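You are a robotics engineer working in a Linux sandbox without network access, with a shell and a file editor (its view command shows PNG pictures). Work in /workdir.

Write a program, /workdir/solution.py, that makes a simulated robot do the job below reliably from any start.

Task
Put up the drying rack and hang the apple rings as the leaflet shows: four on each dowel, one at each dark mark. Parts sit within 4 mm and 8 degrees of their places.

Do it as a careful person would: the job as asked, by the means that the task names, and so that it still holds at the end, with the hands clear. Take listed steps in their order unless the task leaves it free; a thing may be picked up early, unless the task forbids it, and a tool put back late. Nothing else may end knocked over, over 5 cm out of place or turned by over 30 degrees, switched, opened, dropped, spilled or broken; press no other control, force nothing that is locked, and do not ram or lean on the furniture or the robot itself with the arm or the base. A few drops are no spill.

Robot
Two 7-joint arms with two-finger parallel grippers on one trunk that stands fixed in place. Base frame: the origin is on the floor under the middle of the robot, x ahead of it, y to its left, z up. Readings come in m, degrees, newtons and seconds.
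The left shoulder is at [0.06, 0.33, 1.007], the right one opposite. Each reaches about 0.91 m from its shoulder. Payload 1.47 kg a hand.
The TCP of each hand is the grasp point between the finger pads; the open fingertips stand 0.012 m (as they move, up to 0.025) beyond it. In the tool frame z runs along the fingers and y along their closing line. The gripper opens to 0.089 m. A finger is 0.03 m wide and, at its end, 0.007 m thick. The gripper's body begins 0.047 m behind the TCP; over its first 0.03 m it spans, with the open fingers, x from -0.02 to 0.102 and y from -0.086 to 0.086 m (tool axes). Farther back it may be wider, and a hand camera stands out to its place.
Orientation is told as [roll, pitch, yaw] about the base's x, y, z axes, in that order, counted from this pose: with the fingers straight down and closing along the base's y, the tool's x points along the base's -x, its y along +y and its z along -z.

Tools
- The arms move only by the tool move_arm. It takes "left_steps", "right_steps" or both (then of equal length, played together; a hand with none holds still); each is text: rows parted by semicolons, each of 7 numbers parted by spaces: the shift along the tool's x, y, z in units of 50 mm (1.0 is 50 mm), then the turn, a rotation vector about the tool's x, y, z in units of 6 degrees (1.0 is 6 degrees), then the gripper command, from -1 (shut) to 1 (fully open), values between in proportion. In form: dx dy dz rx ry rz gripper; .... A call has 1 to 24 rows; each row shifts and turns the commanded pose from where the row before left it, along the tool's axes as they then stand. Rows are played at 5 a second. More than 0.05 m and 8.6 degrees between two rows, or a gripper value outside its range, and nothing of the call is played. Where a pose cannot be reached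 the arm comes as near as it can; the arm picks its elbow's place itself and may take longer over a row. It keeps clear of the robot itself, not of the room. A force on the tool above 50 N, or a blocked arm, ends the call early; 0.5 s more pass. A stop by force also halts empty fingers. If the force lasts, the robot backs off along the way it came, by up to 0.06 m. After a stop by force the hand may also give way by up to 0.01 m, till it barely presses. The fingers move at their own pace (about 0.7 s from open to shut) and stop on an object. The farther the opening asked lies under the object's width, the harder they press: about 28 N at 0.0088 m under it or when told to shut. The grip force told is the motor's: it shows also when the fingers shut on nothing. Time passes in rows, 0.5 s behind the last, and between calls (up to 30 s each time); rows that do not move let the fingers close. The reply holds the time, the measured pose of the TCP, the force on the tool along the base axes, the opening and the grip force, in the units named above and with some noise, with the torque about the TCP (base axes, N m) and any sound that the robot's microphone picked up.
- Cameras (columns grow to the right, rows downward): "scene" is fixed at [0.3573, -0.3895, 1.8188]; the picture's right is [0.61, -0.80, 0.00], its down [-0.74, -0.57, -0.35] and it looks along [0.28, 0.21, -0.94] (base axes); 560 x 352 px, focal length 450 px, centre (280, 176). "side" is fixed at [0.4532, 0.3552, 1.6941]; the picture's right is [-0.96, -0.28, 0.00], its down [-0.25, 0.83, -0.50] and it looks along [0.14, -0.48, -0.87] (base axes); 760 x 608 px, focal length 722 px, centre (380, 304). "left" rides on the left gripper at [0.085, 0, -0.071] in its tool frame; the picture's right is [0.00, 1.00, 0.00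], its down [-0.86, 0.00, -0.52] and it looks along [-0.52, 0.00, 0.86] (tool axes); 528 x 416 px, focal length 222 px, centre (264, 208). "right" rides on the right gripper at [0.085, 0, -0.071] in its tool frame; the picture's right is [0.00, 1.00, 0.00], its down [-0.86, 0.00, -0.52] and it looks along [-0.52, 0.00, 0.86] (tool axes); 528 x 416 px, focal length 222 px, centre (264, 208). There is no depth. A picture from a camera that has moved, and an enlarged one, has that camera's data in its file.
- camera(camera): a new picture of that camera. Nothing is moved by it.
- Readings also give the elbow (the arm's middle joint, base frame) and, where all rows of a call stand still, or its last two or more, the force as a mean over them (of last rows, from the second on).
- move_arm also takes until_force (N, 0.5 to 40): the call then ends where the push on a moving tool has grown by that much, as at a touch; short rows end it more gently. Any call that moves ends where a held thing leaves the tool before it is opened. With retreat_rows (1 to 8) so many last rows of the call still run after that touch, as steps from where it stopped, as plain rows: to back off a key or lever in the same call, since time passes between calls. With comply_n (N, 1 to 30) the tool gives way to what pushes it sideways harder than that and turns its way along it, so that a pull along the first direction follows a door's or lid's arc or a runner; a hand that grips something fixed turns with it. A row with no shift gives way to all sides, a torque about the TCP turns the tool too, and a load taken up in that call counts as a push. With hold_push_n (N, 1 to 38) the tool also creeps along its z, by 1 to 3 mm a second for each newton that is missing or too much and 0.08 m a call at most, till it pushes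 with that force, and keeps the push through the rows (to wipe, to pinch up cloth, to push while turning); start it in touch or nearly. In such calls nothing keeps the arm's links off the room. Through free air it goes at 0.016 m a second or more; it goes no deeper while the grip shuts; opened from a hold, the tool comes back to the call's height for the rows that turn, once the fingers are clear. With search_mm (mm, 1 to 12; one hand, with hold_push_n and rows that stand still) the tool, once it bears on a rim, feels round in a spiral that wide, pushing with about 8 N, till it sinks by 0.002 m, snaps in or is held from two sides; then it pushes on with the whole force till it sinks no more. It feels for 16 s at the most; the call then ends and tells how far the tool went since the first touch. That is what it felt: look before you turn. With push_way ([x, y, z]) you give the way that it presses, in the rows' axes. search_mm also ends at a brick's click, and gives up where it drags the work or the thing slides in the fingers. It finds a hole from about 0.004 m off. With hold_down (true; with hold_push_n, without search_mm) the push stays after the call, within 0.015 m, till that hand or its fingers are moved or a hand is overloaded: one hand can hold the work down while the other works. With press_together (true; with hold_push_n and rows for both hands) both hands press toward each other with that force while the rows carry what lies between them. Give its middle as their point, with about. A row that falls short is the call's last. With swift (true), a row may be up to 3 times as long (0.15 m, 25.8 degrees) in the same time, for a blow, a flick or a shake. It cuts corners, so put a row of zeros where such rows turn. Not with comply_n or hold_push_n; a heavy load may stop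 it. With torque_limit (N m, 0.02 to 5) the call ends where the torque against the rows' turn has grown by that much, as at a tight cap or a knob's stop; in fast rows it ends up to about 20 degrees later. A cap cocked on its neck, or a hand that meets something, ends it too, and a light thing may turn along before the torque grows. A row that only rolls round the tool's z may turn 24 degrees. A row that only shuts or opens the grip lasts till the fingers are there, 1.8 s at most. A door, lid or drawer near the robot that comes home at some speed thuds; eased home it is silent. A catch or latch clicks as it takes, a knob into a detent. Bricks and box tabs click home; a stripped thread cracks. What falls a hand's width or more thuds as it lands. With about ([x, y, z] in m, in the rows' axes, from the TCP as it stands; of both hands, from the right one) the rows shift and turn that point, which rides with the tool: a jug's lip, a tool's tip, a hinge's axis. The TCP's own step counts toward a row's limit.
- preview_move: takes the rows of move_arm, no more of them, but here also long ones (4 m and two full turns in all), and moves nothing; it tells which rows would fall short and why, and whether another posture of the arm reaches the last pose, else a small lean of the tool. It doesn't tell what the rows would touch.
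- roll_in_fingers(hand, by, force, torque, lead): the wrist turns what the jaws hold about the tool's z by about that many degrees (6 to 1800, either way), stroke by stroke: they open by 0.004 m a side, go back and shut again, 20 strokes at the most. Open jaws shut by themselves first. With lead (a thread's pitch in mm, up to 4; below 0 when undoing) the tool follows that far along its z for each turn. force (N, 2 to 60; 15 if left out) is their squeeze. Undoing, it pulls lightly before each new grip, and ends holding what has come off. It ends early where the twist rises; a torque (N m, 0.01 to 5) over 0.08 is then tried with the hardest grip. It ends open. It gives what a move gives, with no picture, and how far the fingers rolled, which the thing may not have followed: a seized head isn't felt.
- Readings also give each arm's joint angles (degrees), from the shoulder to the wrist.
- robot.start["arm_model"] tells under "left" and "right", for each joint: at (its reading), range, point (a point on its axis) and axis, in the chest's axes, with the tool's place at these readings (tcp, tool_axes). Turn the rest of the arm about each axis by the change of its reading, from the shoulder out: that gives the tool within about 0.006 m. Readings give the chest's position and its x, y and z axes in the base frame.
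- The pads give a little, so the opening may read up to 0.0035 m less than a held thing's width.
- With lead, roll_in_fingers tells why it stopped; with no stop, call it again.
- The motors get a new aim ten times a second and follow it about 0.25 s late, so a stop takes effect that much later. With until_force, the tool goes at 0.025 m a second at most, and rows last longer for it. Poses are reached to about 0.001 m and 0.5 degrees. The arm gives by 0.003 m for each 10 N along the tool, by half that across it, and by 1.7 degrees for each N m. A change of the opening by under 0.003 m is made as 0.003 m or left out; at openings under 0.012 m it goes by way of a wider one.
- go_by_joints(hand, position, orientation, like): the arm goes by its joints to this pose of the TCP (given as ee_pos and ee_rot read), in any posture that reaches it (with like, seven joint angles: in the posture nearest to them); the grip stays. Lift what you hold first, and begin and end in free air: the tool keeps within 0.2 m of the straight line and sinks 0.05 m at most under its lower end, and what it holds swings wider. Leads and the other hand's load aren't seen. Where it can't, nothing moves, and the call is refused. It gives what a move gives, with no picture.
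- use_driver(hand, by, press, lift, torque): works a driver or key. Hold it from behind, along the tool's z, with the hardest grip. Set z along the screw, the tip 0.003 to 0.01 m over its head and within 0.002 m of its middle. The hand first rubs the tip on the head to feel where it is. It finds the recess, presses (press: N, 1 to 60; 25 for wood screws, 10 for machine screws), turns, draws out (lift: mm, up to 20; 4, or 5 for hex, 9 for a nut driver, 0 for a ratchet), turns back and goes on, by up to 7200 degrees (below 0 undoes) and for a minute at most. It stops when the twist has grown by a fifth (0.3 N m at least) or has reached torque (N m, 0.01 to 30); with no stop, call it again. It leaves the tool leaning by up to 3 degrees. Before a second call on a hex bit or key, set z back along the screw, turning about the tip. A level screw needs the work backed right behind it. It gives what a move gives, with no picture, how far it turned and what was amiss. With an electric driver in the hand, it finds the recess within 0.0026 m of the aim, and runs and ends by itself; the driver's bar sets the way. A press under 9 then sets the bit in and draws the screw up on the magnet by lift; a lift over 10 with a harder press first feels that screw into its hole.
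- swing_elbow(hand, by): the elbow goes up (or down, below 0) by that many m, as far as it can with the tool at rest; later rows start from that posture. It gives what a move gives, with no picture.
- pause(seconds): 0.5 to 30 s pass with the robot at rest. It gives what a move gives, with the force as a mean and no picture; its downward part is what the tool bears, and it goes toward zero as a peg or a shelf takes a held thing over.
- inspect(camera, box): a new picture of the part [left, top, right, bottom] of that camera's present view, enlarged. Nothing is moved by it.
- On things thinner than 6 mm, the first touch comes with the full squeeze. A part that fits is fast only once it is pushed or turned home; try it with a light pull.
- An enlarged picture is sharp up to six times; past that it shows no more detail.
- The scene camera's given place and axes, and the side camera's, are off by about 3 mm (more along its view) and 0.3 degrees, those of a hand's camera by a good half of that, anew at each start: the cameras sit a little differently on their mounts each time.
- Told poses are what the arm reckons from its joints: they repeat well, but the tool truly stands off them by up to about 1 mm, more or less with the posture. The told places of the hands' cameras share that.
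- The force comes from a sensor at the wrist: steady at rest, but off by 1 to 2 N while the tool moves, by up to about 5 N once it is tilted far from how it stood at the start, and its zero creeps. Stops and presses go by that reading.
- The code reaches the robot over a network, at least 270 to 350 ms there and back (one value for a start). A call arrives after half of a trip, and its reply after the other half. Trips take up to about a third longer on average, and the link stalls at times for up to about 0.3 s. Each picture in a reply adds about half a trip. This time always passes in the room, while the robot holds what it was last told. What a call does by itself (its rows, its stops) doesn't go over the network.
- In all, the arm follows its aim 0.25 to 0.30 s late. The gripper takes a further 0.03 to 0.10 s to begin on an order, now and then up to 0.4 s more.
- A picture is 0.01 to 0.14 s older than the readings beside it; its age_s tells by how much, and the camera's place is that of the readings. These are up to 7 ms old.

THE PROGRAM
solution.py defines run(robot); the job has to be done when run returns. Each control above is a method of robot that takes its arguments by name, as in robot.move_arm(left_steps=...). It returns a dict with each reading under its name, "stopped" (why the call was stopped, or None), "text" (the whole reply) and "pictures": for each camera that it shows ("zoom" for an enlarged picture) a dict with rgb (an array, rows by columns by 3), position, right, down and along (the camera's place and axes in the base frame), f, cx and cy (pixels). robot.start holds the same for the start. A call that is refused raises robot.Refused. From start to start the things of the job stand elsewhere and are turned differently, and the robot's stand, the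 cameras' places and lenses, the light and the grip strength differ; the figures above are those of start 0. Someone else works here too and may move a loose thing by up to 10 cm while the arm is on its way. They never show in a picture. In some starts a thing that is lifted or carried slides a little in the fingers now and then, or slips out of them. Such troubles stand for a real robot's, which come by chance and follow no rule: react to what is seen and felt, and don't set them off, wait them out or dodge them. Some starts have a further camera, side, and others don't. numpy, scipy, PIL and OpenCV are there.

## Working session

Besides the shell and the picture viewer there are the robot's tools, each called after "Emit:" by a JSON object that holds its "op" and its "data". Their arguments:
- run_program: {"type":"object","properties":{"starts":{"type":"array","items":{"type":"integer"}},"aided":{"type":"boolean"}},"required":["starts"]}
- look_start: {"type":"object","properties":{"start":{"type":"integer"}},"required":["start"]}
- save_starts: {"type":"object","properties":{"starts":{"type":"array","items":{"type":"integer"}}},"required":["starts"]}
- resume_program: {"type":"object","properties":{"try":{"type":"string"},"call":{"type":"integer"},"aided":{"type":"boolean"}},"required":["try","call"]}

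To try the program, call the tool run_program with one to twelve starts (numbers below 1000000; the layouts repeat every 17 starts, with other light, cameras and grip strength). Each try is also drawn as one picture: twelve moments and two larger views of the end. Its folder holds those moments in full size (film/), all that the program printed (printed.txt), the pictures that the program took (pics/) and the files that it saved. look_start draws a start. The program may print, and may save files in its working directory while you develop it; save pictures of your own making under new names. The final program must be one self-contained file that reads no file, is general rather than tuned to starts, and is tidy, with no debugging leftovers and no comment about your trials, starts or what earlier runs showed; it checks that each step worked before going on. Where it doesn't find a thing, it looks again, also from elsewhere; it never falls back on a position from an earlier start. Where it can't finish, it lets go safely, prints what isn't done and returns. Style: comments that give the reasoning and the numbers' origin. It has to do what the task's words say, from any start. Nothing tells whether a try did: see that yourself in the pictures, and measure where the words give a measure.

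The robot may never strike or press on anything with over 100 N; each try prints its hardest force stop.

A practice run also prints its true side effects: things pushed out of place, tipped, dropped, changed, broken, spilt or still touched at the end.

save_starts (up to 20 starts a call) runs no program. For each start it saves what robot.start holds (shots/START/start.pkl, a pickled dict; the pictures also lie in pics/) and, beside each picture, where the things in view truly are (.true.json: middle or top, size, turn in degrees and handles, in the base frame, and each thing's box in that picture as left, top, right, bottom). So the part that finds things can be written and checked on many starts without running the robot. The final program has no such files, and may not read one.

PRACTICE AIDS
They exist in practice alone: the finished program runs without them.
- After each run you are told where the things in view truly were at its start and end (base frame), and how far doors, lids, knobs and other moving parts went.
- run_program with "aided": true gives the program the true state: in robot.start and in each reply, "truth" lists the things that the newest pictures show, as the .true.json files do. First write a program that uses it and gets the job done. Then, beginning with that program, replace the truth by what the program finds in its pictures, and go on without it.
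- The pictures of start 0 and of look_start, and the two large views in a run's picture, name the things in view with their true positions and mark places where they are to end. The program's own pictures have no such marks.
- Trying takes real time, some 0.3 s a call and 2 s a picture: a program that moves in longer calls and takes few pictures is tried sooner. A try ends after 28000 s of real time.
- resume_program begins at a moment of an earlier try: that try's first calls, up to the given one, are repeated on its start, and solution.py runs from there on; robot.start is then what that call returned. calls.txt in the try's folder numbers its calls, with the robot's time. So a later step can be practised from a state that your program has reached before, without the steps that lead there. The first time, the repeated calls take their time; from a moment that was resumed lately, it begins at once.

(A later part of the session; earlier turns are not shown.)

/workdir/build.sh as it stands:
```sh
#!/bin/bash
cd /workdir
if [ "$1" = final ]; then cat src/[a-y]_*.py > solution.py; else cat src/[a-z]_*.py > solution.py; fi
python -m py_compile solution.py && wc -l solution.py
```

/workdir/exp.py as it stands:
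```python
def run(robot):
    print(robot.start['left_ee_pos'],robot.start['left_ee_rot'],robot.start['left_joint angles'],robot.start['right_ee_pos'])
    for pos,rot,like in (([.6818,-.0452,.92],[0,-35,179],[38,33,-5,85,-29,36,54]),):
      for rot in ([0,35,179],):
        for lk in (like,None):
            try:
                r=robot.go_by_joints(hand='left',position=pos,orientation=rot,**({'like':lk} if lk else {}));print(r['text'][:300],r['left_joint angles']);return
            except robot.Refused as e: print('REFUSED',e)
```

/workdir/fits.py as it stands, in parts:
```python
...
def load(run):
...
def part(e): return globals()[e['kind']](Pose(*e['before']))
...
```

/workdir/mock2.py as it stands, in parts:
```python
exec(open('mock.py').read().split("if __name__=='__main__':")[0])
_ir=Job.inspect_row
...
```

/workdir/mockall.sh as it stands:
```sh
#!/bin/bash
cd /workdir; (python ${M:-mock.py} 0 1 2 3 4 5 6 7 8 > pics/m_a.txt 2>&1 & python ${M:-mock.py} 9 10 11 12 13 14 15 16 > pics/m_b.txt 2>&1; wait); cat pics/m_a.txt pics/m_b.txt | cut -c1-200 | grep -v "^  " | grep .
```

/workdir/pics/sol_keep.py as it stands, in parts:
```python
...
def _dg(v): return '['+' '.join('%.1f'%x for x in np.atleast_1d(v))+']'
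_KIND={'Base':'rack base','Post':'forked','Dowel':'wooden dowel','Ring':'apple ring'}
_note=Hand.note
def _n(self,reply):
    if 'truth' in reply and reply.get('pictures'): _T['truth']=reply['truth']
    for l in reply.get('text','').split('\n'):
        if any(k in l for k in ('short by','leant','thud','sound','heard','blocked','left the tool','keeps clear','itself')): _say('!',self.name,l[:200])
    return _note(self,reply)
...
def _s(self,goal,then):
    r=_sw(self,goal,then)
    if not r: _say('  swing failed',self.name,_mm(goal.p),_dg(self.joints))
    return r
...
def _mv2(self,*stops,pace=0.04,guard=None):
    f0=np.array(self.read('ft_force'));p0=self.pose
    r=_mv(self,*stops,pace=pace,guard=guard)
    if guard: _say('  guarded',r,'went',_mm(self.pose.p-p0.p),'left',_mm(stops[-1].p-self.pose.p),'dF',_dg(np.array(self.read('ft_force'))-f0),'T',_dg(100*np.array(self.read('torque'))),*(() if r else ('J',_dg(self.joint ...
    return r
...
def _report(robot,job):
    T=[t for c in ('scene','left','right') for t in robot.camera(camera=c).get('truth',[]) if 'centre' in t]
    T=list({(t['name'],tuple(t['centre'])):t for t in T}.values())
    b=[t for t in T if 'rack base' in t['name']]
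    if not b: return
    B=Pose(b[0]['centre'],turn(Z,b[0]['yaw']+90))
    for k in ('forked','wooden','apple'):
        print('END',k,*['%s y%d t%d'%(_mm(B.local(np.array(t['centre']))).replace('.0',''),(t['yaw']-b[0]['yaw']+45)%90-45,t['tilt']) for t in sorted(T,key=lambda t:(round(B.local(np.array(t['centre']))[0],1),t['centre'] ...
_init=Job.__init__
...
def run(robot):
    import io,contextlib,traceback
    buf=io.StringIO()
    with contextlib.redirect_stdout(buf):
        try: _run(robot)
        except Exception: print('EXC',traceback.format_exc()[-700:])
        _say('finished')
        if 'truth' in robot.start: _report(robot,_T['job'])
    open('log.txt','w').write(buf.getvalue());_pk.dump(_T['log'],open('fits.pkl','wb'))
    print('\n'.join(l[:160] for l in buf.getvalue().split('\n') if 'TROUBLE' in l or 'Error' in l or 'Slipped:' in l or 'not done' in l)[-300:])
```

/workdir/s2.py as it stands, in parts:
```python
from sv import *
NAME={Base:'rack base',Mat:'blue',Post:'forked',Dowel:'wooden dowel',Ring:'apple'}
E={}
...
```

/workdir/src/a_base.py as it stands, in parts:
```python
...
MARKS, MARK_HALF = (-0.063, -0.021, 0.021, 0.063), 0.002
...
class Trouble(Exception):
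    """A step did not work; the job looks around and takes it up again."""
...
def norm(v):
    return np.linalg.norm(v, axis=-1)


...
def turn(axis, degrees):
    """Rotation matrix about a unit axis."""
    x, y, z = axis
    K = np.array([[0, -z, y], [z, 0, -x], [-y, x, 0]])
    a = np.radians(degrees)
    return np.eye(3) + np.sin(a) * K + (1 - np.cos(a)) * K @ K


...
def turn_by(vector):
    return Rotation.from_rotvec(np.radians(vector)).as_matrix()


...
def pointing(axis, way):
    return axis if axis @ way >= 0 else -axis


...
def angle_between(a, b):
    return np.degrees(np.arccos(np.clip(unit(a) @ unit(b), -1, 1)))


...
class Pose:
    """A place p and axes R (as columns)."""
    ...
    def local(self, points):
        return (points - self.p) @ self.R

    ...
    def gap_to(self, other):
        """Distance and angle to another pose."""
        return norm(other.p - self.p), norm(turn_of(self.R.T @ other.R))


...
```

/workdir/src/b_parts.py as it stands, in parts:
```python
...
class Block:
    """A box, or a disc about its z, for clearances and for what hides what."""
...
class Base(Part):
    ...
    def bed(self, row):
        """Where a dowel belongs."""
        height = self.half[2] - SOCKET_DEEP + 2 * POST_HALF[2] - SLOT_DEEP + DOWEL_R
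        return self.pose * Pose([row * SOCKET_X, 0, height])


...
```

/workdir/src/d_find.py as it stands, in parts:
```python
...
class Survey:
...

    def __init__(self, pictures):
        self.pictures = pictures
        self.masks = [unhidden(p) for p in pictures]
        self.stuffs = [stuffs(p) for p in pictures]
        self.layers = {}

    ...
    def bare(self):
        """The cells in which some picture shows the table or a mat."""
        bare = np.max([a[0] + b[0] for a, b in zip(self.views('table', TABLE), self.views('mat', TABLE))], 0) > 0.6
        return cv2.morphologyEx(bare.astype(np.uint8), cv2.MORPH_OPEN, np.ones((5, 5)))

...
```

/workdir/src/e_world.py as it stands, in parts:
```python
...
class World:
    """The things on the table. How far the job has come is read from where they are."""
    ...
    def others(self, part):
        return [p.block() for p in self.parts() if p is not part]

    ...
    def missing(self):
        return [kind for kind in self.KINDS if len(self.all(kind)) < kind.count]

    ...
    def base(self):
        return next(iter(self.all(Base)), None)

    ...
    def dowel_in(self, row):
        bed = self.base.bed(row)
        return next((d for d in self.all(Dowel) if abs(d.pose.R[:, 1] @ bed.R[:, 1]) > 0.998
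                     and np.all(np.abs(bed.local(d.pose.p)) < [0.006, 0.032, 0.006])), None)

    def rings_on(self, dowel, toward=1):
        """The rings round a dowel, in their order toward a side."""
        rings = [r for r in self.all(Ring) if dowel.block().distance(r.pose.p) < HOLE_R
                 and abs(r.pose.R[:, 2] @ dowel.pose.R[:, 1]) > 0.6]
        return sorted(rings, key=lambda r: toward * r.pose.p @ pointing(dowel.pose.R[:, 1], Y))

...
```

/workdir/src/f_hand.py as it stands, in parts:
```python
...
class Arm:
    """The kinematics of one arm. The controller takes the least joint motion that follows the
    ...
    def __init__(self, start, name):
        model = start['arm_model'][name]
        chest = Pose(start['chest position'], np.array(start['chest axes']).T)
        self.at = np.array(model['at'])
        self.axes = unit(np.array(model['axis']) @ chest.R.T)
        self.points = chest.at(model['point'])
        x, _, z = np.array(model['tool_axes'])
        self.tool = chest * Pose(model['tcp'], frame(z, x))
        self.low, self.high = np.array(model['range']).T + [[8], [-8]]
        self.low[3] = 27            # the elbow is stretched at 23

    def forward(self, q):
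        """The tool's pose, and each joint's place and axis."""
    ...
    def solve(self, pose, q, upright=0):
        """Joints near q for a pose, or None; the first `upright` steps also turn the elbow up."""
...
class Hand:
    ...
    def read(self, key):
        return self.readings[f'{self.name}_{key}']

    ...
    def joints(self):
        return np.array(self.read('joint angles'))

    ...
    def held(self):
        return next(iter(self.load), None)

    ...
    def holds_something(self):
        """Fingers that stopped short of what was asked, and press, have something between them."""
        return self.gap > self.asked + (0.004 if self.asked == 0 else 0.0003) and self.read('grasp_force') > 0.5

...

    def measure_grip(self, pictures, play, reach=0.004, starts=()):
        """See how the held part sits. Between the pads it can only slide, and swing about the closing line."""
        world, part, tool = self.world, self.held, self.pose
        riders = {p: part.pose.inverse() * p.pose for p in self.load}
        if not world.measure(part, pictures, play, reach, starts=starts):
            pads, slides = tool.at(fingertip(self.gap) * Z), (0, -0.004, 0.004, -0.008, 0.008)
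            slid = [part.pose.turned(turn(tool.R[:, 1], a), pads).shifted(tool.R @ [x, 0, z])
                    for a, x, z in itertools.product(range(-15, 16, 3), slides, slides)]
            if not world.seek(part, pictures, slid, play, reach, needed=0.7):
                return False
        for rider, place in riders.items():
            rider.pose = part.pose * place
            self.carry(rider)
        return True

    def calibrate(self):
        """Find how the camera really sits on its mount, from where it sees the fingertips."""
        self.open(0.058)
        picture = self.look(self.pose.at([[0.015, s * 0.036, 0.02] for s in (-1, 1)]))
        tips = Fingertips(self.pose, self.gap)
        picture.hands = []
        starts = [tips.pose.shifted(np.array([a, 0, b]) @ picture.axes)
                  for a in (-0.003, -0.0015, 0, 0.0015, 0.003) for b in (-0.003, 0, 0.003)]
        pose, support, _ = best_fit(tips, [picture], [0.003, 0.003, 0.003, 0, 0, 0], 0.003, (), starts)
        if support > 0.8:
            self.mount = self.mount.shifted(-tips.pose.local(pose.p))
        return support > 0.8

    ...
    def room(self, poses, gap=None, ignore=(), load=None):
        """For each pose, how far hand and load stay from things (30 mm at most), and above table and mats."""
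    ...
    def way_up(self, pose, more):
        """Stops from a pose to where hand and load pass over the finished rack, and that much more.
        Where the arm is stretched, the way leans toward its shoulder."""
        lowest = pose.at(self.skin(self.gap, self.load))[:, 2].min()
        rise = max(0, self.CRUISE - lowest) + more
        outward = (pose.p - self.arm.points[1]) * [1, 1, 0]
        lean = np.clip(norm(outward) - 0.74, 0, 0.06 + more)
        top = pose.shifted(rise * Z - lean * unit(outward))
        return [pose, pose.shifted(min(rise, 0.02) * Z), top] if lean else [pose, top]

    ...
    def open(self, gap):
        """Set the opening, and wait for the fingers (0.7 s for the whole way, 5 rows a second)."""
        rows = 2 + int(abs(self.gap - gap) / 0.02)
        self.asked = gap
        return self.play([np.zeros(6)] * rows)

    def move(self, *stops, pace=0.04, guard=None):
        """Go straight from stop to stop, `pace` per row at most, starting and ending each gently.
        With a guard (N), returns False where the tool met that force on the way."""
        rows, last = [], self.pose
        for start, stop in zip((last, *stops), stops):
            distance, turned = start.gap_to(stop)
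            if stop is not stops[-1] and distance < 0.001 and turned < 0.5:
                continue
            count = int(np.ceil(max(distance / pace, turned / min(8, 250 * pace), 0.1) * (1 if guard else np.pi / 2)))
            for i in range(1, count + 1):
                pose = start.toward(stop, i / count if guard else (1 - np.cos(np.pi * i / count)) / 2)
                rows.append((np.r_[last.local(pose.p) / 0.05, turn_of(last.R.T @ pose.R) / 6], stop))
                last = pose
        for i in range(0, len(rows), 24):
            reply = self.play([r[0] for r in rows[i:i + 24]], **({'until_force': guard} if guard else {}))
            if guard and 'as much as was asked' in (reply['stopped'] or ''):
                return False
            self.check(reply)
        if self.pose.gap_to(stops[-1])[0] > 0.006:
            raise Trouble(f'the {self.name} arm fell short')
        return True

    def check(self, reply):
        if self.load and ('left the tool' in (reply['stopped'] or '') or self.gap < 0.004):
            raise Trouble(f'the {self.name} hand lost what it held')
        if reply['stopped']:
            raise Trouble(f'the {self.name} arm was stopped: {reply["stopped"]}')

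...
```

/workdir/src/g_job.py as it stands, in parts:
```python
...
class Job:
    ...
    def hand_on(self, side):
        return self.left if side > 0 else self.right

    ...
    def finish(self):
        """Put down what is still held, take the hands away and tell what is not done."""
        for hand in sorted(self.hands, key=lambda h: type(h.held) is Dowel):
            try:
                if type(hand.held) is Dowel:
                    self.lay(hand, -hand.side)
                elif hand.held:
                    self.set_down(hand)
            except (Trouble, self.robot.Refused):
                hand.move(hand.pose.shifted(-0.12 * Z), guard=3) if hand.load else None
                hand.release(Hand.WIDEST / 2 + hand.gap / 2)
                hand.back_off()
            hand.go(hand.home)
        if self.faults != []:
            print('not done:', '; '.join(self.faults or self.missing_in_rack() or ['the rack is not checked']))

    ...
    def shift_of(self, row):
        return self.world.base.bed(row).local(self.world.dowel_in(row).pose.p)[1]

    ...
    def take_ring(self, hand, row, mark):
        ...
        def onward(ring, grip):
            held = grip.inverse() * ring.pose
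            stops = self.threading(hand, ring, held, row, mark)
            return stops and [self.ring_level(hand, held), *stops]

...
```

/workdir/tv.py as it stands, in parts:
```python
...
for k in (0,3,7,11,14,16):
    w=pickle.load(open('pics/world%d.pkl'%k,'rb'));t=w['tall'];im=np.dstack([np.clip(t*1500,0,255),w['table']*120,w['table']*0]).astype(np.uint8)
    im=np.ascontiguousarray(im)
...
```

View /workdir/pics/f.png

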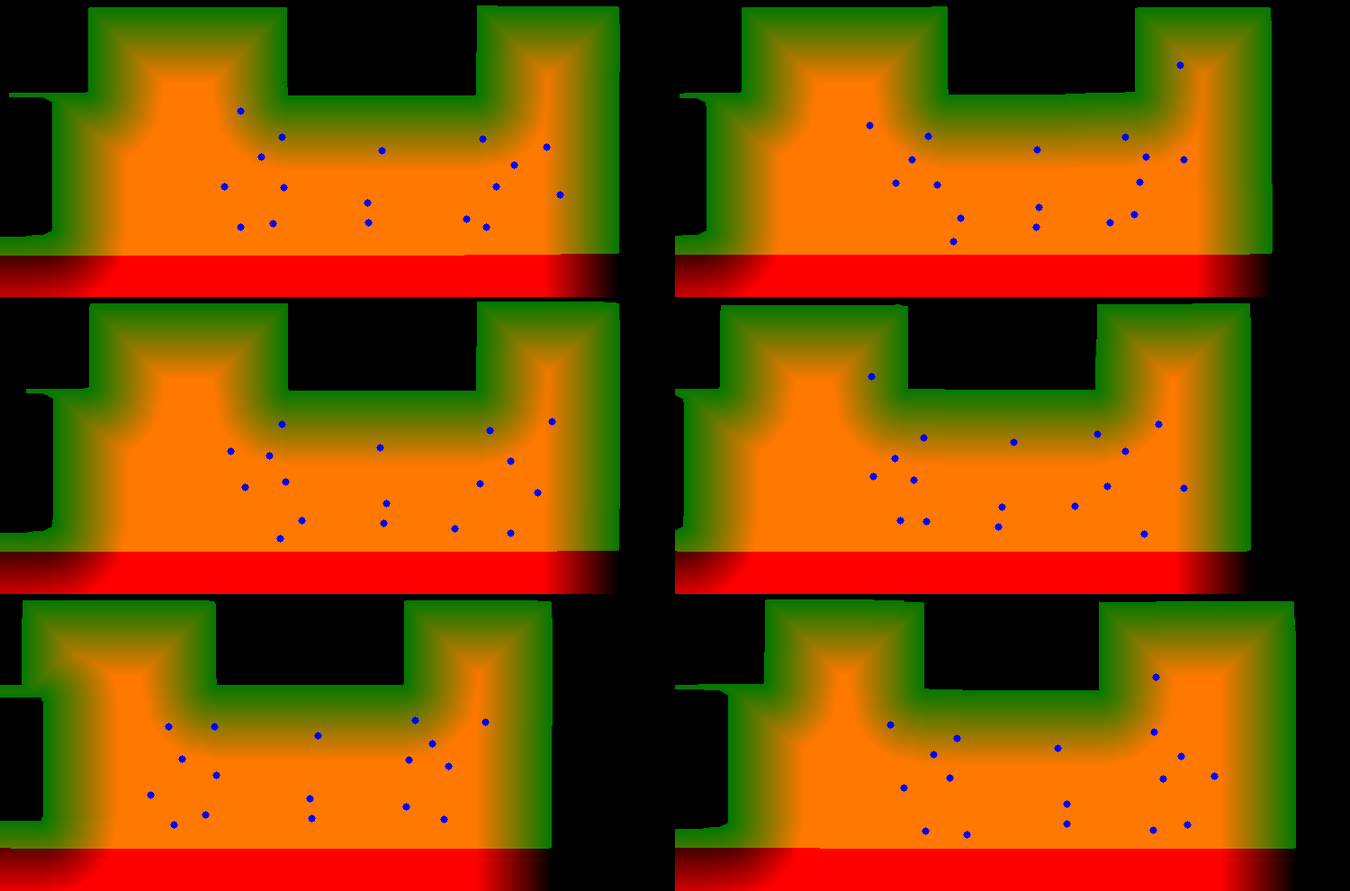

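```bash
cd /workdir; cat > src/z_dev.py <<'E'

# ---- development instrumentation
import pickle as _pk, sys as _sys, traceback as _tb
_T={'n':0, 'job':None, 'log':[], 'stock':[], 'calls':0}
def _say(*a):
    j=_T['job'];print('%5.0f'%(j.left.readings['time'] if j else 0),*a)
def _mm(v): return '['+' '.join('%.1f'%x for x in np.atleast_1d(v)*1000)+']'
def _dg(v): return '['+' '.join('%.1f'%x for x in np.atleast_1d(v))+']'
_KIND={'Base':'rack base','Post':'forked','Dowel':'wooden dowel','Ring':'apple ring','Mat':'blue'}
_note=Hand.note
def _n(self,reply):
    for l in reply.get('text','').split('\n'):
        if any(k in l for k in ('short by','leant','thud','sound','heard','blocked','left the tool','keeps clear','itself')): _say('!',self.name,l[:200])
    return _note(self,reply)
Hand.note=_n
_pic=Hand.picture
def _p(self,raw,reply):
    p=_pic(self,raw,reply);p.raw=raw;p.hand=self.name;p.truth=reply.get('truth');return p
Hand.picture=_p
def _strip(p): return dict(hand=p.hand,eye=p.eye,told=np.array(p.raw['position']),axes=p.axes,f=p.f,cx=p.raw['cx'],cy=p.raw['cy'],hands=[(b.pose.p,b.pose.R,b.half,b.disc) for b in p.hands])
def _truth(kind,p,pictures):
    tr=[t for q in pictures for t in (q.truth or []) if _KIND[kind] in t['name'] and 'centre' in t]
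    return min(tr,key=lambda t:norm(t['centre']-p)) if tr else None
_fit=fit
def fit(*a,**k):
    r=_fit(*a,**k)
    if _T.get('best') is None or r[1]>_T['best'][1]: _T['best']=r
    return r
def _logged(name):
    f=getattr(World,name)
    def g(self,part,pictures,*a,**k):
        before=part.pose;_T['best']=None
        ok=f(self,part,pictures,*a,**k)
        who=_sys._getframe(1);who=(who.f_back if who.f_code.co_name=='measure_grip' else who).f_code.co_name
        if who=='confirm' or _T['best'] is None: return ok
        pose,support,count=_T['best'];kind=type(part).__name__;t=_truth(kind,pose.p,pictures)
        ax=2 if kind in('Ring','Post') else 1
        _say('  m%d'%_T['n'],who,name[0],kind,'ok' if ok else 'FAIL','%.2f'%support,count,'moved',_mm(pose.p-before.p),'%.1f'%before.gap_to(pose)[1],*(('err',_mm(pose.p-t['centre']),'true',t['yaw'],t['tilt']) if t else ()),'axis',_dg(np.degrees(np.arcsin(np.clip(pose.R[:,ax],-1,1)))))
        _T['log'].append(dict(n=_T['n'],who=who,kind=kind,before=(before.p,before.R),after=(pose.p,pose.R),play=a[0 if name=='measure' else 1],support=support,truth=t,others=[(b.pose.p,b.pose.R,b.half,b.disc) for b in self.others(part)],pics=[_strip(p) for p in pictures]))
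        _T['n']+=1
        return ok
    setattr(World,name,g)
_logged('measure');_logged('seek')
def _things(w): return [(type(p).__name__,p.pose.p,p.pose.R,p.carried) for p in w.things]
_ts=World.take_stock
def _t(self,pictures,*a):
    old={id(t):t.pose for t in self.things};keep=list(self.things)
    _T['stock'].append(dict(things=_things(self),pics=[_strip(p) for p in pictures],truth=[t for p in pictures for t in p.truth or []],bare=self.bare.copy()))
    _ts(self,pictures,*a)
    _say('  stock',len(_T['stock'])-1,len(pictures),'missing',[k.__name__ for k in self.missing()],'gone',[(type(t).__name__,_mm(t.pose.p)) for t in keep if t not in self.things])
    for t in self.things:
        kind=type(t).__name__;tr=_truth(kind,t.pose.p,pictures)
        if (len(keep)>1 and (id(t) not in old or old[id(t)].gap_to(t.pose)[0]>.003)) or (tr and norm(t.pose.p-tr['centre'])>.004):
            _say('    thing',kind,'new' if id(t) not in old else 'old',_mm(t.pose.p),'z',_dg(t.pose.R[:,2]),*(('err',_mm(t.pose.p-tr['centre']),tr['yaw'],tr['tilt']) if tr else ()))
World.take_stock=_t
def _trace(cls,name):
    f=getattr(cls,name)
    def g(self,*a,**k):
        _say('>',name,*[getattr(x,'name',round(x,4) if isinstance(x,(int,float)) else type(x).__name__) for x in a])
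        return f(self,*a,**k)
    setattr(cls,name,g)
for _f in 'set_post insert take_dowel take_ring thread lay shift_dowel lift_dowel survey recover move_hung_ring fetch set_down true_row look_over_rack finish'.split():
    if hasattr(Job,_f): _trace(Job,_f)
_ti=Trouble.__init__
def _tr(self,*a):
    _ti(self,*a);_say('TROUBLE',*a,'@',*[f.name for f in _tb.extract_stack() if len(f.name)>3 and f.name[0] not in '_<'][-4:])
Trouble.__init__=_tr
_sw=Hand.go_high
def _s(self,goal,then):
    r=_sw(self,goal,then)
    if not r: _say('  swing failed',self.name,_mm(goal.p),_dg(self.joints))
    return r
Hand.go_high=_s
_sw2=Hand.swing
def _s2(self,pose,joints,splits=2):
    r=_sw2(self,pose,joints,splits)
    if not r or splits<2 or np.abs(self.joints-joints).max()>8: _say('  hop',self.name,r,_dg(joints.round()),_dg((self.joints-joints).round()))
    return r
Hand.swing=_s2
_grasp=Hand.grasp
def _g(self,*a):
    r=_grasp(self,*a);_say('  grasp',r,self.gap,self.read('grasp_force'),'J',_dg(self.joints.round()));return r
Hand.grasp=_g
_mv=Hand.move
def _mv2(self,*stops,pace=0.04,guard=None):
    f0=np.array(self.read('ft_force'));p0=self.pose
    r=_mv(self,*stops,pace=pace,guard=guard)
    if guard: _say('  guarded',r,'went',_mm(self.pose.p-p0.p),'left',_mm(stops[-1].p-self.pose.p),'dF',_dg(np.array(self.read('ft_force'))-f0),'T',_dg(100*np.array(self.read('torque'))),*(() if r else ('J',_dg(self.joints.round()))))
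    return r
Hand.move=_mv2
_cal=Hand.calibrate
def _c(self):
    r=_cal(self);_say('  calibrate',self.name,r,_mm(self.mount.p));return r
Hand.calibrate=_c
_ro=Job.rings_off
def _ro2(self,row,share):
    r=_ro(self,row,share);bed=self.world.base.bed(row);R=self.world.rings_on(self.world.dowel_in(row))
    _say('  errors',row,_mm(self.shift_of(row)),_mm([bed.local(x.pose.p)[1]-m for x,m in zip(R,MARKS)]),_dg([angle_between(pointing(x.pose.R[:,2],Y),bed.R[:,1]) for x in R]),len(r));return r
Job.rings_off=_ro2
def _report(robot,job):
    T=[t for c in ('scene','left','right') for t in robot.camera(camera=c).get('truth',[]) if 'centre' in t]
    T=list({(t['name'],tuple(t['centre'])):t for t in T}.values())
    b=[t for t in T if 'rack base' in t['name']]
    if not b: return
    B=Pose(b[0]['centre'],turn(Z,b[0]['yaw']+90))
    for k in ('forked','wooden','apple'):
        print('END',k,*['%s y%d t%d'%(_mm(B.local(np.array(t['centre']))).replace('.0',''),(t['yaw']-b[0]['yaw']+45)%90-45,t['tilt']) for t in sorted(T,key=lambda t:(round(B.local(np.array(t['centre']))[0],1),t['centre'][1])) if k in t['name'] and t.get('yaw') is not None])
_init=Job.__init__
def _i(self,robot):
    _init(self,robot);_T['job']=self
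Job.__init__=_i
_run=run
def run(robot):
    import io,contextlib
    buf=io.StringIO()
    with contextlib.redirect_stdout(buf):
        try:
            if '_inject' in globals(): _inject(robot)
            _run(robot)
        except Exception: print('EXC',_tb.format_exc()[-900:])
        _say('finished')
        if 'truth' in robot.start: _report(robot,_T['job'])
    open('log.txt','w').write(buf.getvalue());_pk.dump(_T['log'],open('fits.pkl','wb'));_pk.dump(_T['stock'],open('stock.pkl','wb'))
    print('\n'.join(l[:120] for l in buf.getvalue().split('\n') if 'TROUBLE' in l or 'Error' in l or 'not done' in l)[-300:])
E
cat > mock.py <<'E'
import sys,pickle,json,glob,time,traceback,os
exec(''.join(open(f).read() for f in sorted(glob.glob('/workdir/src/[a-z]_*.py')) if 'inject' not in f))
NOISE=float(os.environ.get('NOISE',0));rng=np.random.default_rng(int(os.environ.get('SEED',0)))
class Fake:
    class Refused(Exception): pass
    def __init__(s,k):
        s.start=pickle.load(open('shots/%d/start.pkl'%k,'rb'));s.st={k:v for k,v in s.start.items() if k not in('pictures','arm_model')}
        s.arm={n:Arm(s.start,n) for n in('left','right')};s.q={n:np.array(s.start[n+'_joint angles']) for n in s.arm};s.rng={n:[] for n in s.arm};s.calls=0
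        s.pose={n:s.arm[n].forward(s.q[n])[0] for n in s.arm};s.width={};s.k=k
    def reply(s,stopped=None):
        s.calls+=1;s.st['time']+=.9
        for n in s.arm:
            P=s.pose[n];s.st[n+'_ee_pos']=P.p.tolist();s.st[n+'_ee_rot']=Rotation.from_matrix(P.R@np.diag([-1.,1,-1])).as_euler('xyz',degrees=True).tolist()
            s.st[n+'_joint angles']=s.q[n].tolist();s.st[n+'_elbow']=s.arm[n].forward(s.q[n])[1][3].tolist();s.rng[n].append(s.q[n])
        return dict(s.st,text='',stopped=stopped)
    def move_arm(s,left_steps=None,right_steps=None,**k):
        for n,t in(('left',left_steps),('right',right_steps)):
            if t:
                rows=[[float(v) for v in r.split()] for r in t.split(';')];assert len(rows)<=24
                for r in rows:
                    assert norm(np.array(r[:3]))<=1 and norm(np.array(r[3:6]))*6<=8.6,r
                    s.pose[n]=s.pose[n]*Pose(np.array(r[:3])*.05,turn_by(np.array(r[3:6])*6));q=s.arm[n].solve(s.pose[n],s.q[n]);s.st['time']+=.2
                    if q is None: _say('MOCK: out of reach',n,s.pose[n].p,s.q[n].round())
                    else: s.q[n]=q
                    h=_T['job'].hand_on(1 if n=='left' else -1)
                    if k.get('until_force') and type(h.held) in (Post,Ring):
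                        z=(s.pose[n]*h.load[h.held]).p[2]-h.held.half[2]
                        if z<(.7555 if norm(s.pose[n].p-h.world.middle)<.17 else .751): return s.reply('the force on the tool changed by as much as was asked')
                s.st[n+'_finger_gap']=max((r[6]+1)*.0444,s.width.get(n,0));s.st[n+'_grasp_force']=5
        return s.reply()
    def swing_elbow(s,hand,by):
        A=s.arm[hand];q=s.q[hand]
        for i in range(200):
            t,p,a=A.forward(q);J=np.vstack([np.cross(a,t.p-p).T,a.T]);n=np.linalg.svd(J)[2][-1]
            c=[A.solve(s.pose[hand],q+d*n) for d in(2,-2)];c=[x for x in c if x is not None]
            b=max(c,key=lambda x:A.forward(x)[1][3][2])
            if A.forward(b)[1][3][2]<=p[3][2]+1e-5:break
            q=b
        s.q[hand]=q;_say('swung',q.round());return s.reply()
    def go_by_joints(s,hand,position,orientation,like):
        s.q[hand]=np.array(like);s.pose[hand]=s.arm[hand].forward(s.q[hand])[0];s.st['time']+=3;return s.reply()
Hand.look=lambda s,p=None:None
Hand.calibrate=lambda s:True
World.in_sight=lambda *a:True
def jiggle(part,play):
    d=rng.normal(size=6)*np.array(play)*.3*NOISE;part.pose=part.pose*Pose(d[:3],turn_by(d[3:]));return True
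World.measure=lambda s,part,pics,play,*a,**k:jiggle(part,np.minimum(play,[.002]*3+[4]*3)*(.2 if type(part) in(Base,Dowel) else 1))
World.seek=lambda s,part,pics,g,play,*a,**k:jiggle(part,np.minimum(play,[.002]*3+[4]*3))
def stock(s,pictures,kinds=None):
    if s.things: return
    w=pickle.load(open('pics/world%d.pkl'%_T['job'].robot.k,'rb'))
    s.things=[globals()[n](Pose(p,R)) for n,p,R in w['things']];s.rest=[Block(Pose(p,R),h) for p,R,h in w['rest']];s.tall,s.table=w['tall'],w['table'];s.middle=s.base.pose.p
World.take_stock=stock
_g0,_r0=Hand.grasp,Hand.release
def g(s,part,width=None):
    s.robot.width[s.name]=(width or part.width)-(.002 if type(part) is Ring else 0);return _g0(s,part,width)
def r(s,gap):
    s.robot.width[s.name]=0;return _r0(s,gap)
Hand.grasp,Hand.release=g,r
_lw=Hand.go_low
def lw(s,goal,then,pace):
    z=max(s.pose.p[2],goal.p[2]);n=len(s.robot.rng[s.name]);w=_lw(s,goal,then,pace)
    if s.load: _say('   low_way',type(s.held).__name__,None if not w else 'rise %d'%max(0,1e3*(max(s.arm.forward(q)[0].p[2] for q in s.robot.rng[s.name][n:])-z)))
    return w
Hand.go_low=lw
_ch=Hand.choose
def ch(s,options,gap,ignore=(),load=None,**k):
    t=time.time();o=_ch(s,options,gap,ignore,load,**k);who=sys._getframe(1).f_code.co_name
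    if who=='threading' and sys._getframe(2).f_code.co_name=='onward': return o
    if o:
        a,b=s.room(o[1],gap,[o.part,*ignore],load);_say('   choose cost %.1f room %.1f height %.1f cpu %.1f'%(o[0],a.min()*1e3,b.min()*1e3,time.time()-t),who)
    else: _say('   choose NONE',who,'cpu %.1f'%(time.time()-t))
    return o
Hand.choose=ch
def main():
    import io,contextlib
    for k in map(int,sys.argv[1:]):
        robot=Fake(k);buf=io.StringIO();t=time.time();msg='ok';_T['once']=set()
        with contextlib.redirect_stdout(buf):
            try: _run(robot)
            except Exception: msg=traceback.format_exc()[-900:]
        L=buf.getvalue();open('pics/mock%d.txt'%k,'w').write(L)
        print(k,'cpu %.0f sim %.0f calls %d'%(time.time()-t,robot.st['time'],robot.calls),'swingfail',L.count('swing failed'),'rise',sorted(int(l.split()[-1]) for l in L.split('\n') if 'rise' in l and not l.endswith(' 0')),'noway',sum('low_way' in l and 'None' in l for l in L.split('\n')),'MOCK',L.count('MOCK'),'elb',[int(max(abs(robot.arm[n].forward(q)[1][3][1]) for q in robot.rng[n][4:])*1000) for n in robot.arm],'fetch',L.count('> fetch'),msg,*[l[6:] for l in L.split('\n') if 'TROUBLE' in l or 'not done' in l][:3])
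if __name__=='__main__': main()
E
./build.sh; time python mock.py 0; cut -c1-170 pics/mock0.txt | head -120
```

```text
2068 solution.py
0 cpu 26 sim 548 calls 249 swingfail 0 rise [] noway 1 MOCK 0 elb [391, 458] fetch 0 ok
    8 > survey list
   31 > set_post 1 1
   31    choose cost 15.3 room 27.5 height 55.7 cpu 0.0 pick
   38    choose cost 15.3 room 27.5 height 55.7 cpu 0.0 pick
   41   guarded True went [-0.0 -0.0 -22.0] left [-0.0 -0.0 -0.0] dF [0.0 0.0 0.0] T [0.0 0.0 0.0]
   42   grasp True 0.018 5 J [32.0 17.0 -6.0 127.0 -70.0 18.0 99.0]
   43 > insert left 1 1
   49    low_way Post rise 0
   53   guarded False went [0.0 -0.0 -20.2] left [-0.0 0.0 -5.8] dF [0.0 0.0 0.0] T [0.0 0.0 0.0] J [27.0 57.0 7.0 64.0 -41.0 34.0 58.0]
   56 > set_post -1 1
   56    choose cost 16.0 room 30.0 height 55.7 cpu 0.0 pick
   64    choose cost 16.0 room 30.0 height 55.7 cpu 0.0 pick
   66   guarded True went [-0.0 0.0 -22.0] left [-0.0 -0.0 -0.0] dF [0.0 0.0 0.0] T [0.0 0.0 0.0]
   68   grasp True 0.018 5 J [12.0 16.0 16.0 127.0 112.0 -7.0 -110.0]
   69 > insert left -1 1
   69    low_way Post None
   80   guarded False went [0.0 0.0 -20.2] left [0.0 0.0 -5.8] dF [0.0 0.0 0.0] T [0.0 0.0 0.0] J [41.0 43.0 -9.0 88.0 -34.0 23.0 63.0]
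   84 > set_post 1 -1
   89    choose cost 13.6 room 8.6 height 56.1 cpu 0.2 pick
   96    choose cost 13.6 room 8.6 height 56.1 cpu 0.0 pick
   98   guarded True went [-0.0 -0.0 -22.0] left [0.0 -0.0 0.0] dF [0.0 0.0 0.0] T [0.0 0.0 0.0]
   99   grasp True 0.018 5 J [-6.0 8.0 2.0 139.0 57.0 11.0 -75.0]
  101 > insert right 1 -1
  106    low_way Post rise 0
  110   guarded False went [-0.0 0.0 -20.2] left [0.0 0.0 -5.8] dF [0.0 0.0 0.0] T [0.0 0.0 0.0] J [23.0 39.0 -18.0 96.0 18.0 19.0 -3.0]
  113 > set_post -1 -1
  113    choose cost 10.9 room 30.0 height 55.5 cpu 0.0 pick
  120    choose cost 10.9 room 30.0 height 55.5 cpu 0.0 pick
  123   guarded True went [-0.0 0.0 -22.0] left [0.0 -0.0 -0.0] dF [0.0 0.0 0.0] T [0.0 0.0 0.0]
  124   grasp True 0.018 5 J [2.0 15.0 6.0 149.0 28.0 -28.0 -13.0]
  126 > insert right -1 -1
  129    low_way Post rise 0
  133   guarded False went [0.0 -0.0 -20.2] left [-0.0 0.0 -5.8] dF [0.0 0.0 0.0] T [0.0 0.0 0.0] J [16.0 29.0 -0.0 122.0 44.0 -16.0 -31.0]
  136 > take_dowel right 1
  136    choose cost -182.2 room 10.0 height 2.9 cpu 0.1 pick
  144    choose cost -182.2 room 10.0 height 2.9 cpu 0.1 pick
  147   guarded True went [-0.0 0.0 -22.0] left [-0.0 -0.0 -0.0] dF [0.0 0.0 0.0] T [0.0 0.0 0.0]
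  148   grasp True 0.008 5 J [7.0 53.0 -17.0 75.0 -136.0 -54.0 56.0]
  151    low_way Dowel rise 0
  153    low_way Dowel rise 0
  157    low_way Dowel rise 0
  157 > take_ring left 1 -0.063
  157    choose cost 5.4 room 12.7 height 3.1 cpu 2.1 pick
  164    choose cost 5.4 room 12.7 height 3.1 cpu 0.7 pick
  167   guarded True went [0.0 -0.0 -22.0] left [0.0 0.0 0.0] dF [0.0 0.0 0.0] T [0.0 0.0 0.0]
  168   grasp True 0.0556 5 J [26.0 56.0 -2.0 99.0 15.0 -32.0 -5.0]
  170    choose cost 4.0 room 8.0 height 10.1 cpu 0.6 threading
  171    low_way Ring rise 0
  171 > thread left 1 -0.063
  171    choose cost 4.0 room 8.0 height 10.1 cpu 0.6 threading
  171    choose cost 4.0 room 8.0 height 10.1 cpu 0.6 threading
  187    low_way Ring rise 0
  189    low_way Ring rise 0
  189    choose cost 4.0 room 8.0 height 10.1 cpu 0.6 threading
  199 > take_ring left 1 -0.021
  199    choose cost 9.5 room 24.6 height 3.1 cpu 3.1 pick
  208    choose cost 9.5 room 24.6 height 3.1 cpu 0.5 pick
  211   guarded True went [0.0 -0.0 -22.0] left [0.0 0.0 0.0] dF [0.0 0.0 0.0] T [0.0 0.0 0.0]
  212   grasp True 0.0556 5 J [30.0 46.0 2.0 123.0 21.0 -47.0 -6.0]
  214    choose cost 3.0 room 8.5 height 16.4 cpu 0.5 threading
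  216    low_way Ring rise 0
  216 > thread left 1 -0.021
  216    choose cost 3.0 room 8.5 height 16.4 cpu 0.5 threading
  216    choose cost 3.0 room 8.5 height 16.4 cpu 0.5 threading
  223    low_way Ring rise 0
  226    low_way Ring rise 0
  226    choose cost 3.0 room 8.5 height 16.4 cpu 0.5 threading
  235 > take_ring left 1 0.021
  235    choose cost 14.2 room 30.0 height 5.4 cpu 0.2 pick
  244    choose cost 14.2 room 30.0 height 5.4 cpu 0.2 pick
  246   guarded True went [0.0 -0.0 -22.0] left [0.0 -0.0 0.0] dF [0.0 0.0 0.0] T [0.0 0.0 0.0]
  248   grasp True 0.0556 5 J [5.0 57.0 10.0 89.0 3.0 -14.0 -10.0]
  249    choose cost 1.0 room 24.6 height 14.6 cpu 0.1 threading
  252    low_way Ring rise 0
  252 > thread left 1 0.021
  252    choose cost 1.0 room 24.6 height 14.6 cpu 0.1 threading
  252    choose cost 1.0 room 24.6 height 14.6 cpu 0.1 threading
  260    low_way Ring rise 0
  262    low_way Ring rise 0
  262    choose cost 1.0 room 24.6 height 14.6 cpu 0.1 threading
  270 > take_ring left 1 0.063
  270    choose cost 16.8 room 30.0 height 3.1 cpu 0.1 pick
  279    choose cost 16.8 room 30.0 height 3.1 cpu 0.1 pick
  282   guarded True went [0.0 0.0 -22.0] left [-0.0 -0.0 -0.0] dF [0.0 0.0 0.0] T [0.0 0.0 0.0]
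  283   grasp True 0.0556 5 J [11.0 43.0 -0.0 133.0 -4.0 -52.0 1.0]
  285    choose cost 0.0 room 16.0 height 23.2 cpu 0.1 threading
  288    low_way Ring rise 0
  288 > thread left 1 0.063
  288    choose cost 0.0 room 16.0 height 23.2 cpu 0.0 threading
  288    choose cost 0.0 room 16.0 height 23.2 cpu 0.0 threading
  296    low_way Ring rise 0
  299    low_way Ring rise 0
  299    choose cost 0.0 room 16.0 height 23.2 cpu 0.0 threading
  306 > lay right 1
  317   guarded True went [0.0 -0.0 -12.5] left [-0.0 0.0 0.0] dF [0.0 0.0 0.0] T [0.0 0.0 0.0]
  320 > true_row right 1
  320 > shift_dowel right 1 0
  325   guarded True went [0.3 25.5 -0.0] left [-0.0 0.0 -0.0] dF [0.0 0.0 0.0] T [0.0 0.0 0.0]
  326   grasp True 0.008 5 J [-13.0 53.0 3.0 107.0 -37.0 -53.0 -72.0]
  330   guarded True went [-0.0 -0.0 -2.5] left [0.0 0.0 -0.0] dF [0.0 0.0 0.0] T [0.0 0.0 0.0]
  333   errors 1 [0.0] [0.0 0.0 0.0 0.0] [0.0 0.0 0.0 0.0] 0
  333 > take_dowel left -1
  339    choose cost -169.0 room 18.9 height 2.9 cpu 0.1 pick
  348    choose cost -169.0 room 18.9 height 2.9 cpu 0.1 pick
  350   guarded True went [0.0 0.0 -22.0] left [0.0 -0.0 0.0] dF [0.0 0.0 0.0] T [0.0 0.0 0.0]
  351   grasp True 0.008 5 J [27.0 30.0 7.0 117.0 27.0 16.0 -82.0]
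  355    low_way Dowel rise 0
  357    low_way Dowel rise 0
  361    low_way Dowel rise 0
  361 > take_ring right -1 -0.063
  361    choose cost 5.5 room 12.7 height 3.1 cpu 0.4 pick
  369    choose cost 5.5 room 12.7 height 3.1 cpu 0.4 pick
  371   guarded True went [0.0 0.0 -22.0] left [-0.0 -0.0 0.0] dF [0.0 0.0 0.0] T [0.0 0.0 0.0]
  372   grasp True 0.0556 5 J [-25.0 53.0 11.0 105.0 -42.0 -35.0 9.0]
  374    choose cost 4.0 room 17.5 height 26.8 cpu 0.3 threading
  375    low_way Ring rise 0
  375 > thread right -1 -0.063
  375    choose cost 4.0 room 17.5 height 26.8 cpu 0.3 threading
  375    choose cost 4.0 room 17.5 height 26.8 cpu 0.3 threading
  383    low_way Ring rise 0
real	0m26.759s
user	0m26.916s
sys	0m0.032s
```

```bash
cd /workdir; time ./mockall.sh
```

```text
0 cpu 26 sim 548 calls 249 swingfail 0 rise [] noway 1 MOCK 0 elb [391, 458] fetch 0 ok
1 cpu 20 sim 591 calls 258 swingfail 1 rise [] noway 0 MOCK 0 elb [444, 474] fetch 0 ok
2 cpu 19 sim 588 calls 257 swingfail 0 rise [] noway 0 MOCK 0 elb [373, 367] fetch 0 ok
3 cpu 25 sim 567 calls 253 swingfail 0 rise [] noway 0 MOCK 0 elb [409, 448] fetch 0 ok
4 cpu 18 sim 585 calls 255 swingfail 1 rise [] noway 0 MOCK 0 elb [398, 493] fetch 0 ok
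5 cpu 22 sim 578 calls 256 swingfail 1 rise [] noway 0 MOCK 0 elb [454, 524] fetch 0 ok
6 cpu 22 sim 550 calls 249 swingfail 0 rise [] noway 0 MOCK 0 elb [347, 517] fetch 0 ok
7 cpu 26 sim 564 calls 253 swingfail 0 rise [] noway 0 MOCK 0 elb [375, 479] fetch 0 ok
8 cpu 21 sim 420 calls 172 swingfail 14 rise [] noway 0 MOCK 0 elb [452, 348] fetch 0 ok TROUBLE the left hand has no free way @ work_on_row take_ring pick travel TROUBLE the left hand has no free way
9 cpu 19 sim 570 calls 251 swingfail 1 rise [] noway 0 MOCK 0 elb [567, 446] fetch 0 ok
10 cpu 23 sim 561 calls 251 swingfail 0 rise [] noway 0 MOCK 0 elb [382, 558] fetch 0 ok
11 cpu 20 sim 580 calls 254 swingfail 0 rise [] noway 0 MOCK 0 elb [370, 465] fetch 0 ok
12 cpu 26 sim 576 calls 255 swingfail 0 rise [] noway 0 MOCK 0 elb [380, 470] fetch 0 ok
13 cpu 18 sim 557 calls 249 swingfail 0 rise [] noway 0 MOCK 0 elb [346, 418] fetch 0 ok
14 cpu 19 sim 601 calls 260 swingfail 0 rise [] noway 0 MOCK 0 elb [404, 372] fetch 0 ok
15 cpu 28 sim 543 calls 247 swingfail 0 rise [] noway 0 MOCK 0 elb [346, 465] fetch 0 ok
16 cpu 23 sim 568 calls 254 swingfail 0 rise [] noway 0 MOCK 0 elb [361, 491] fetch 0 ok
real	3m19.366s
user	6m11.961s
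sys	0m0.070s
```

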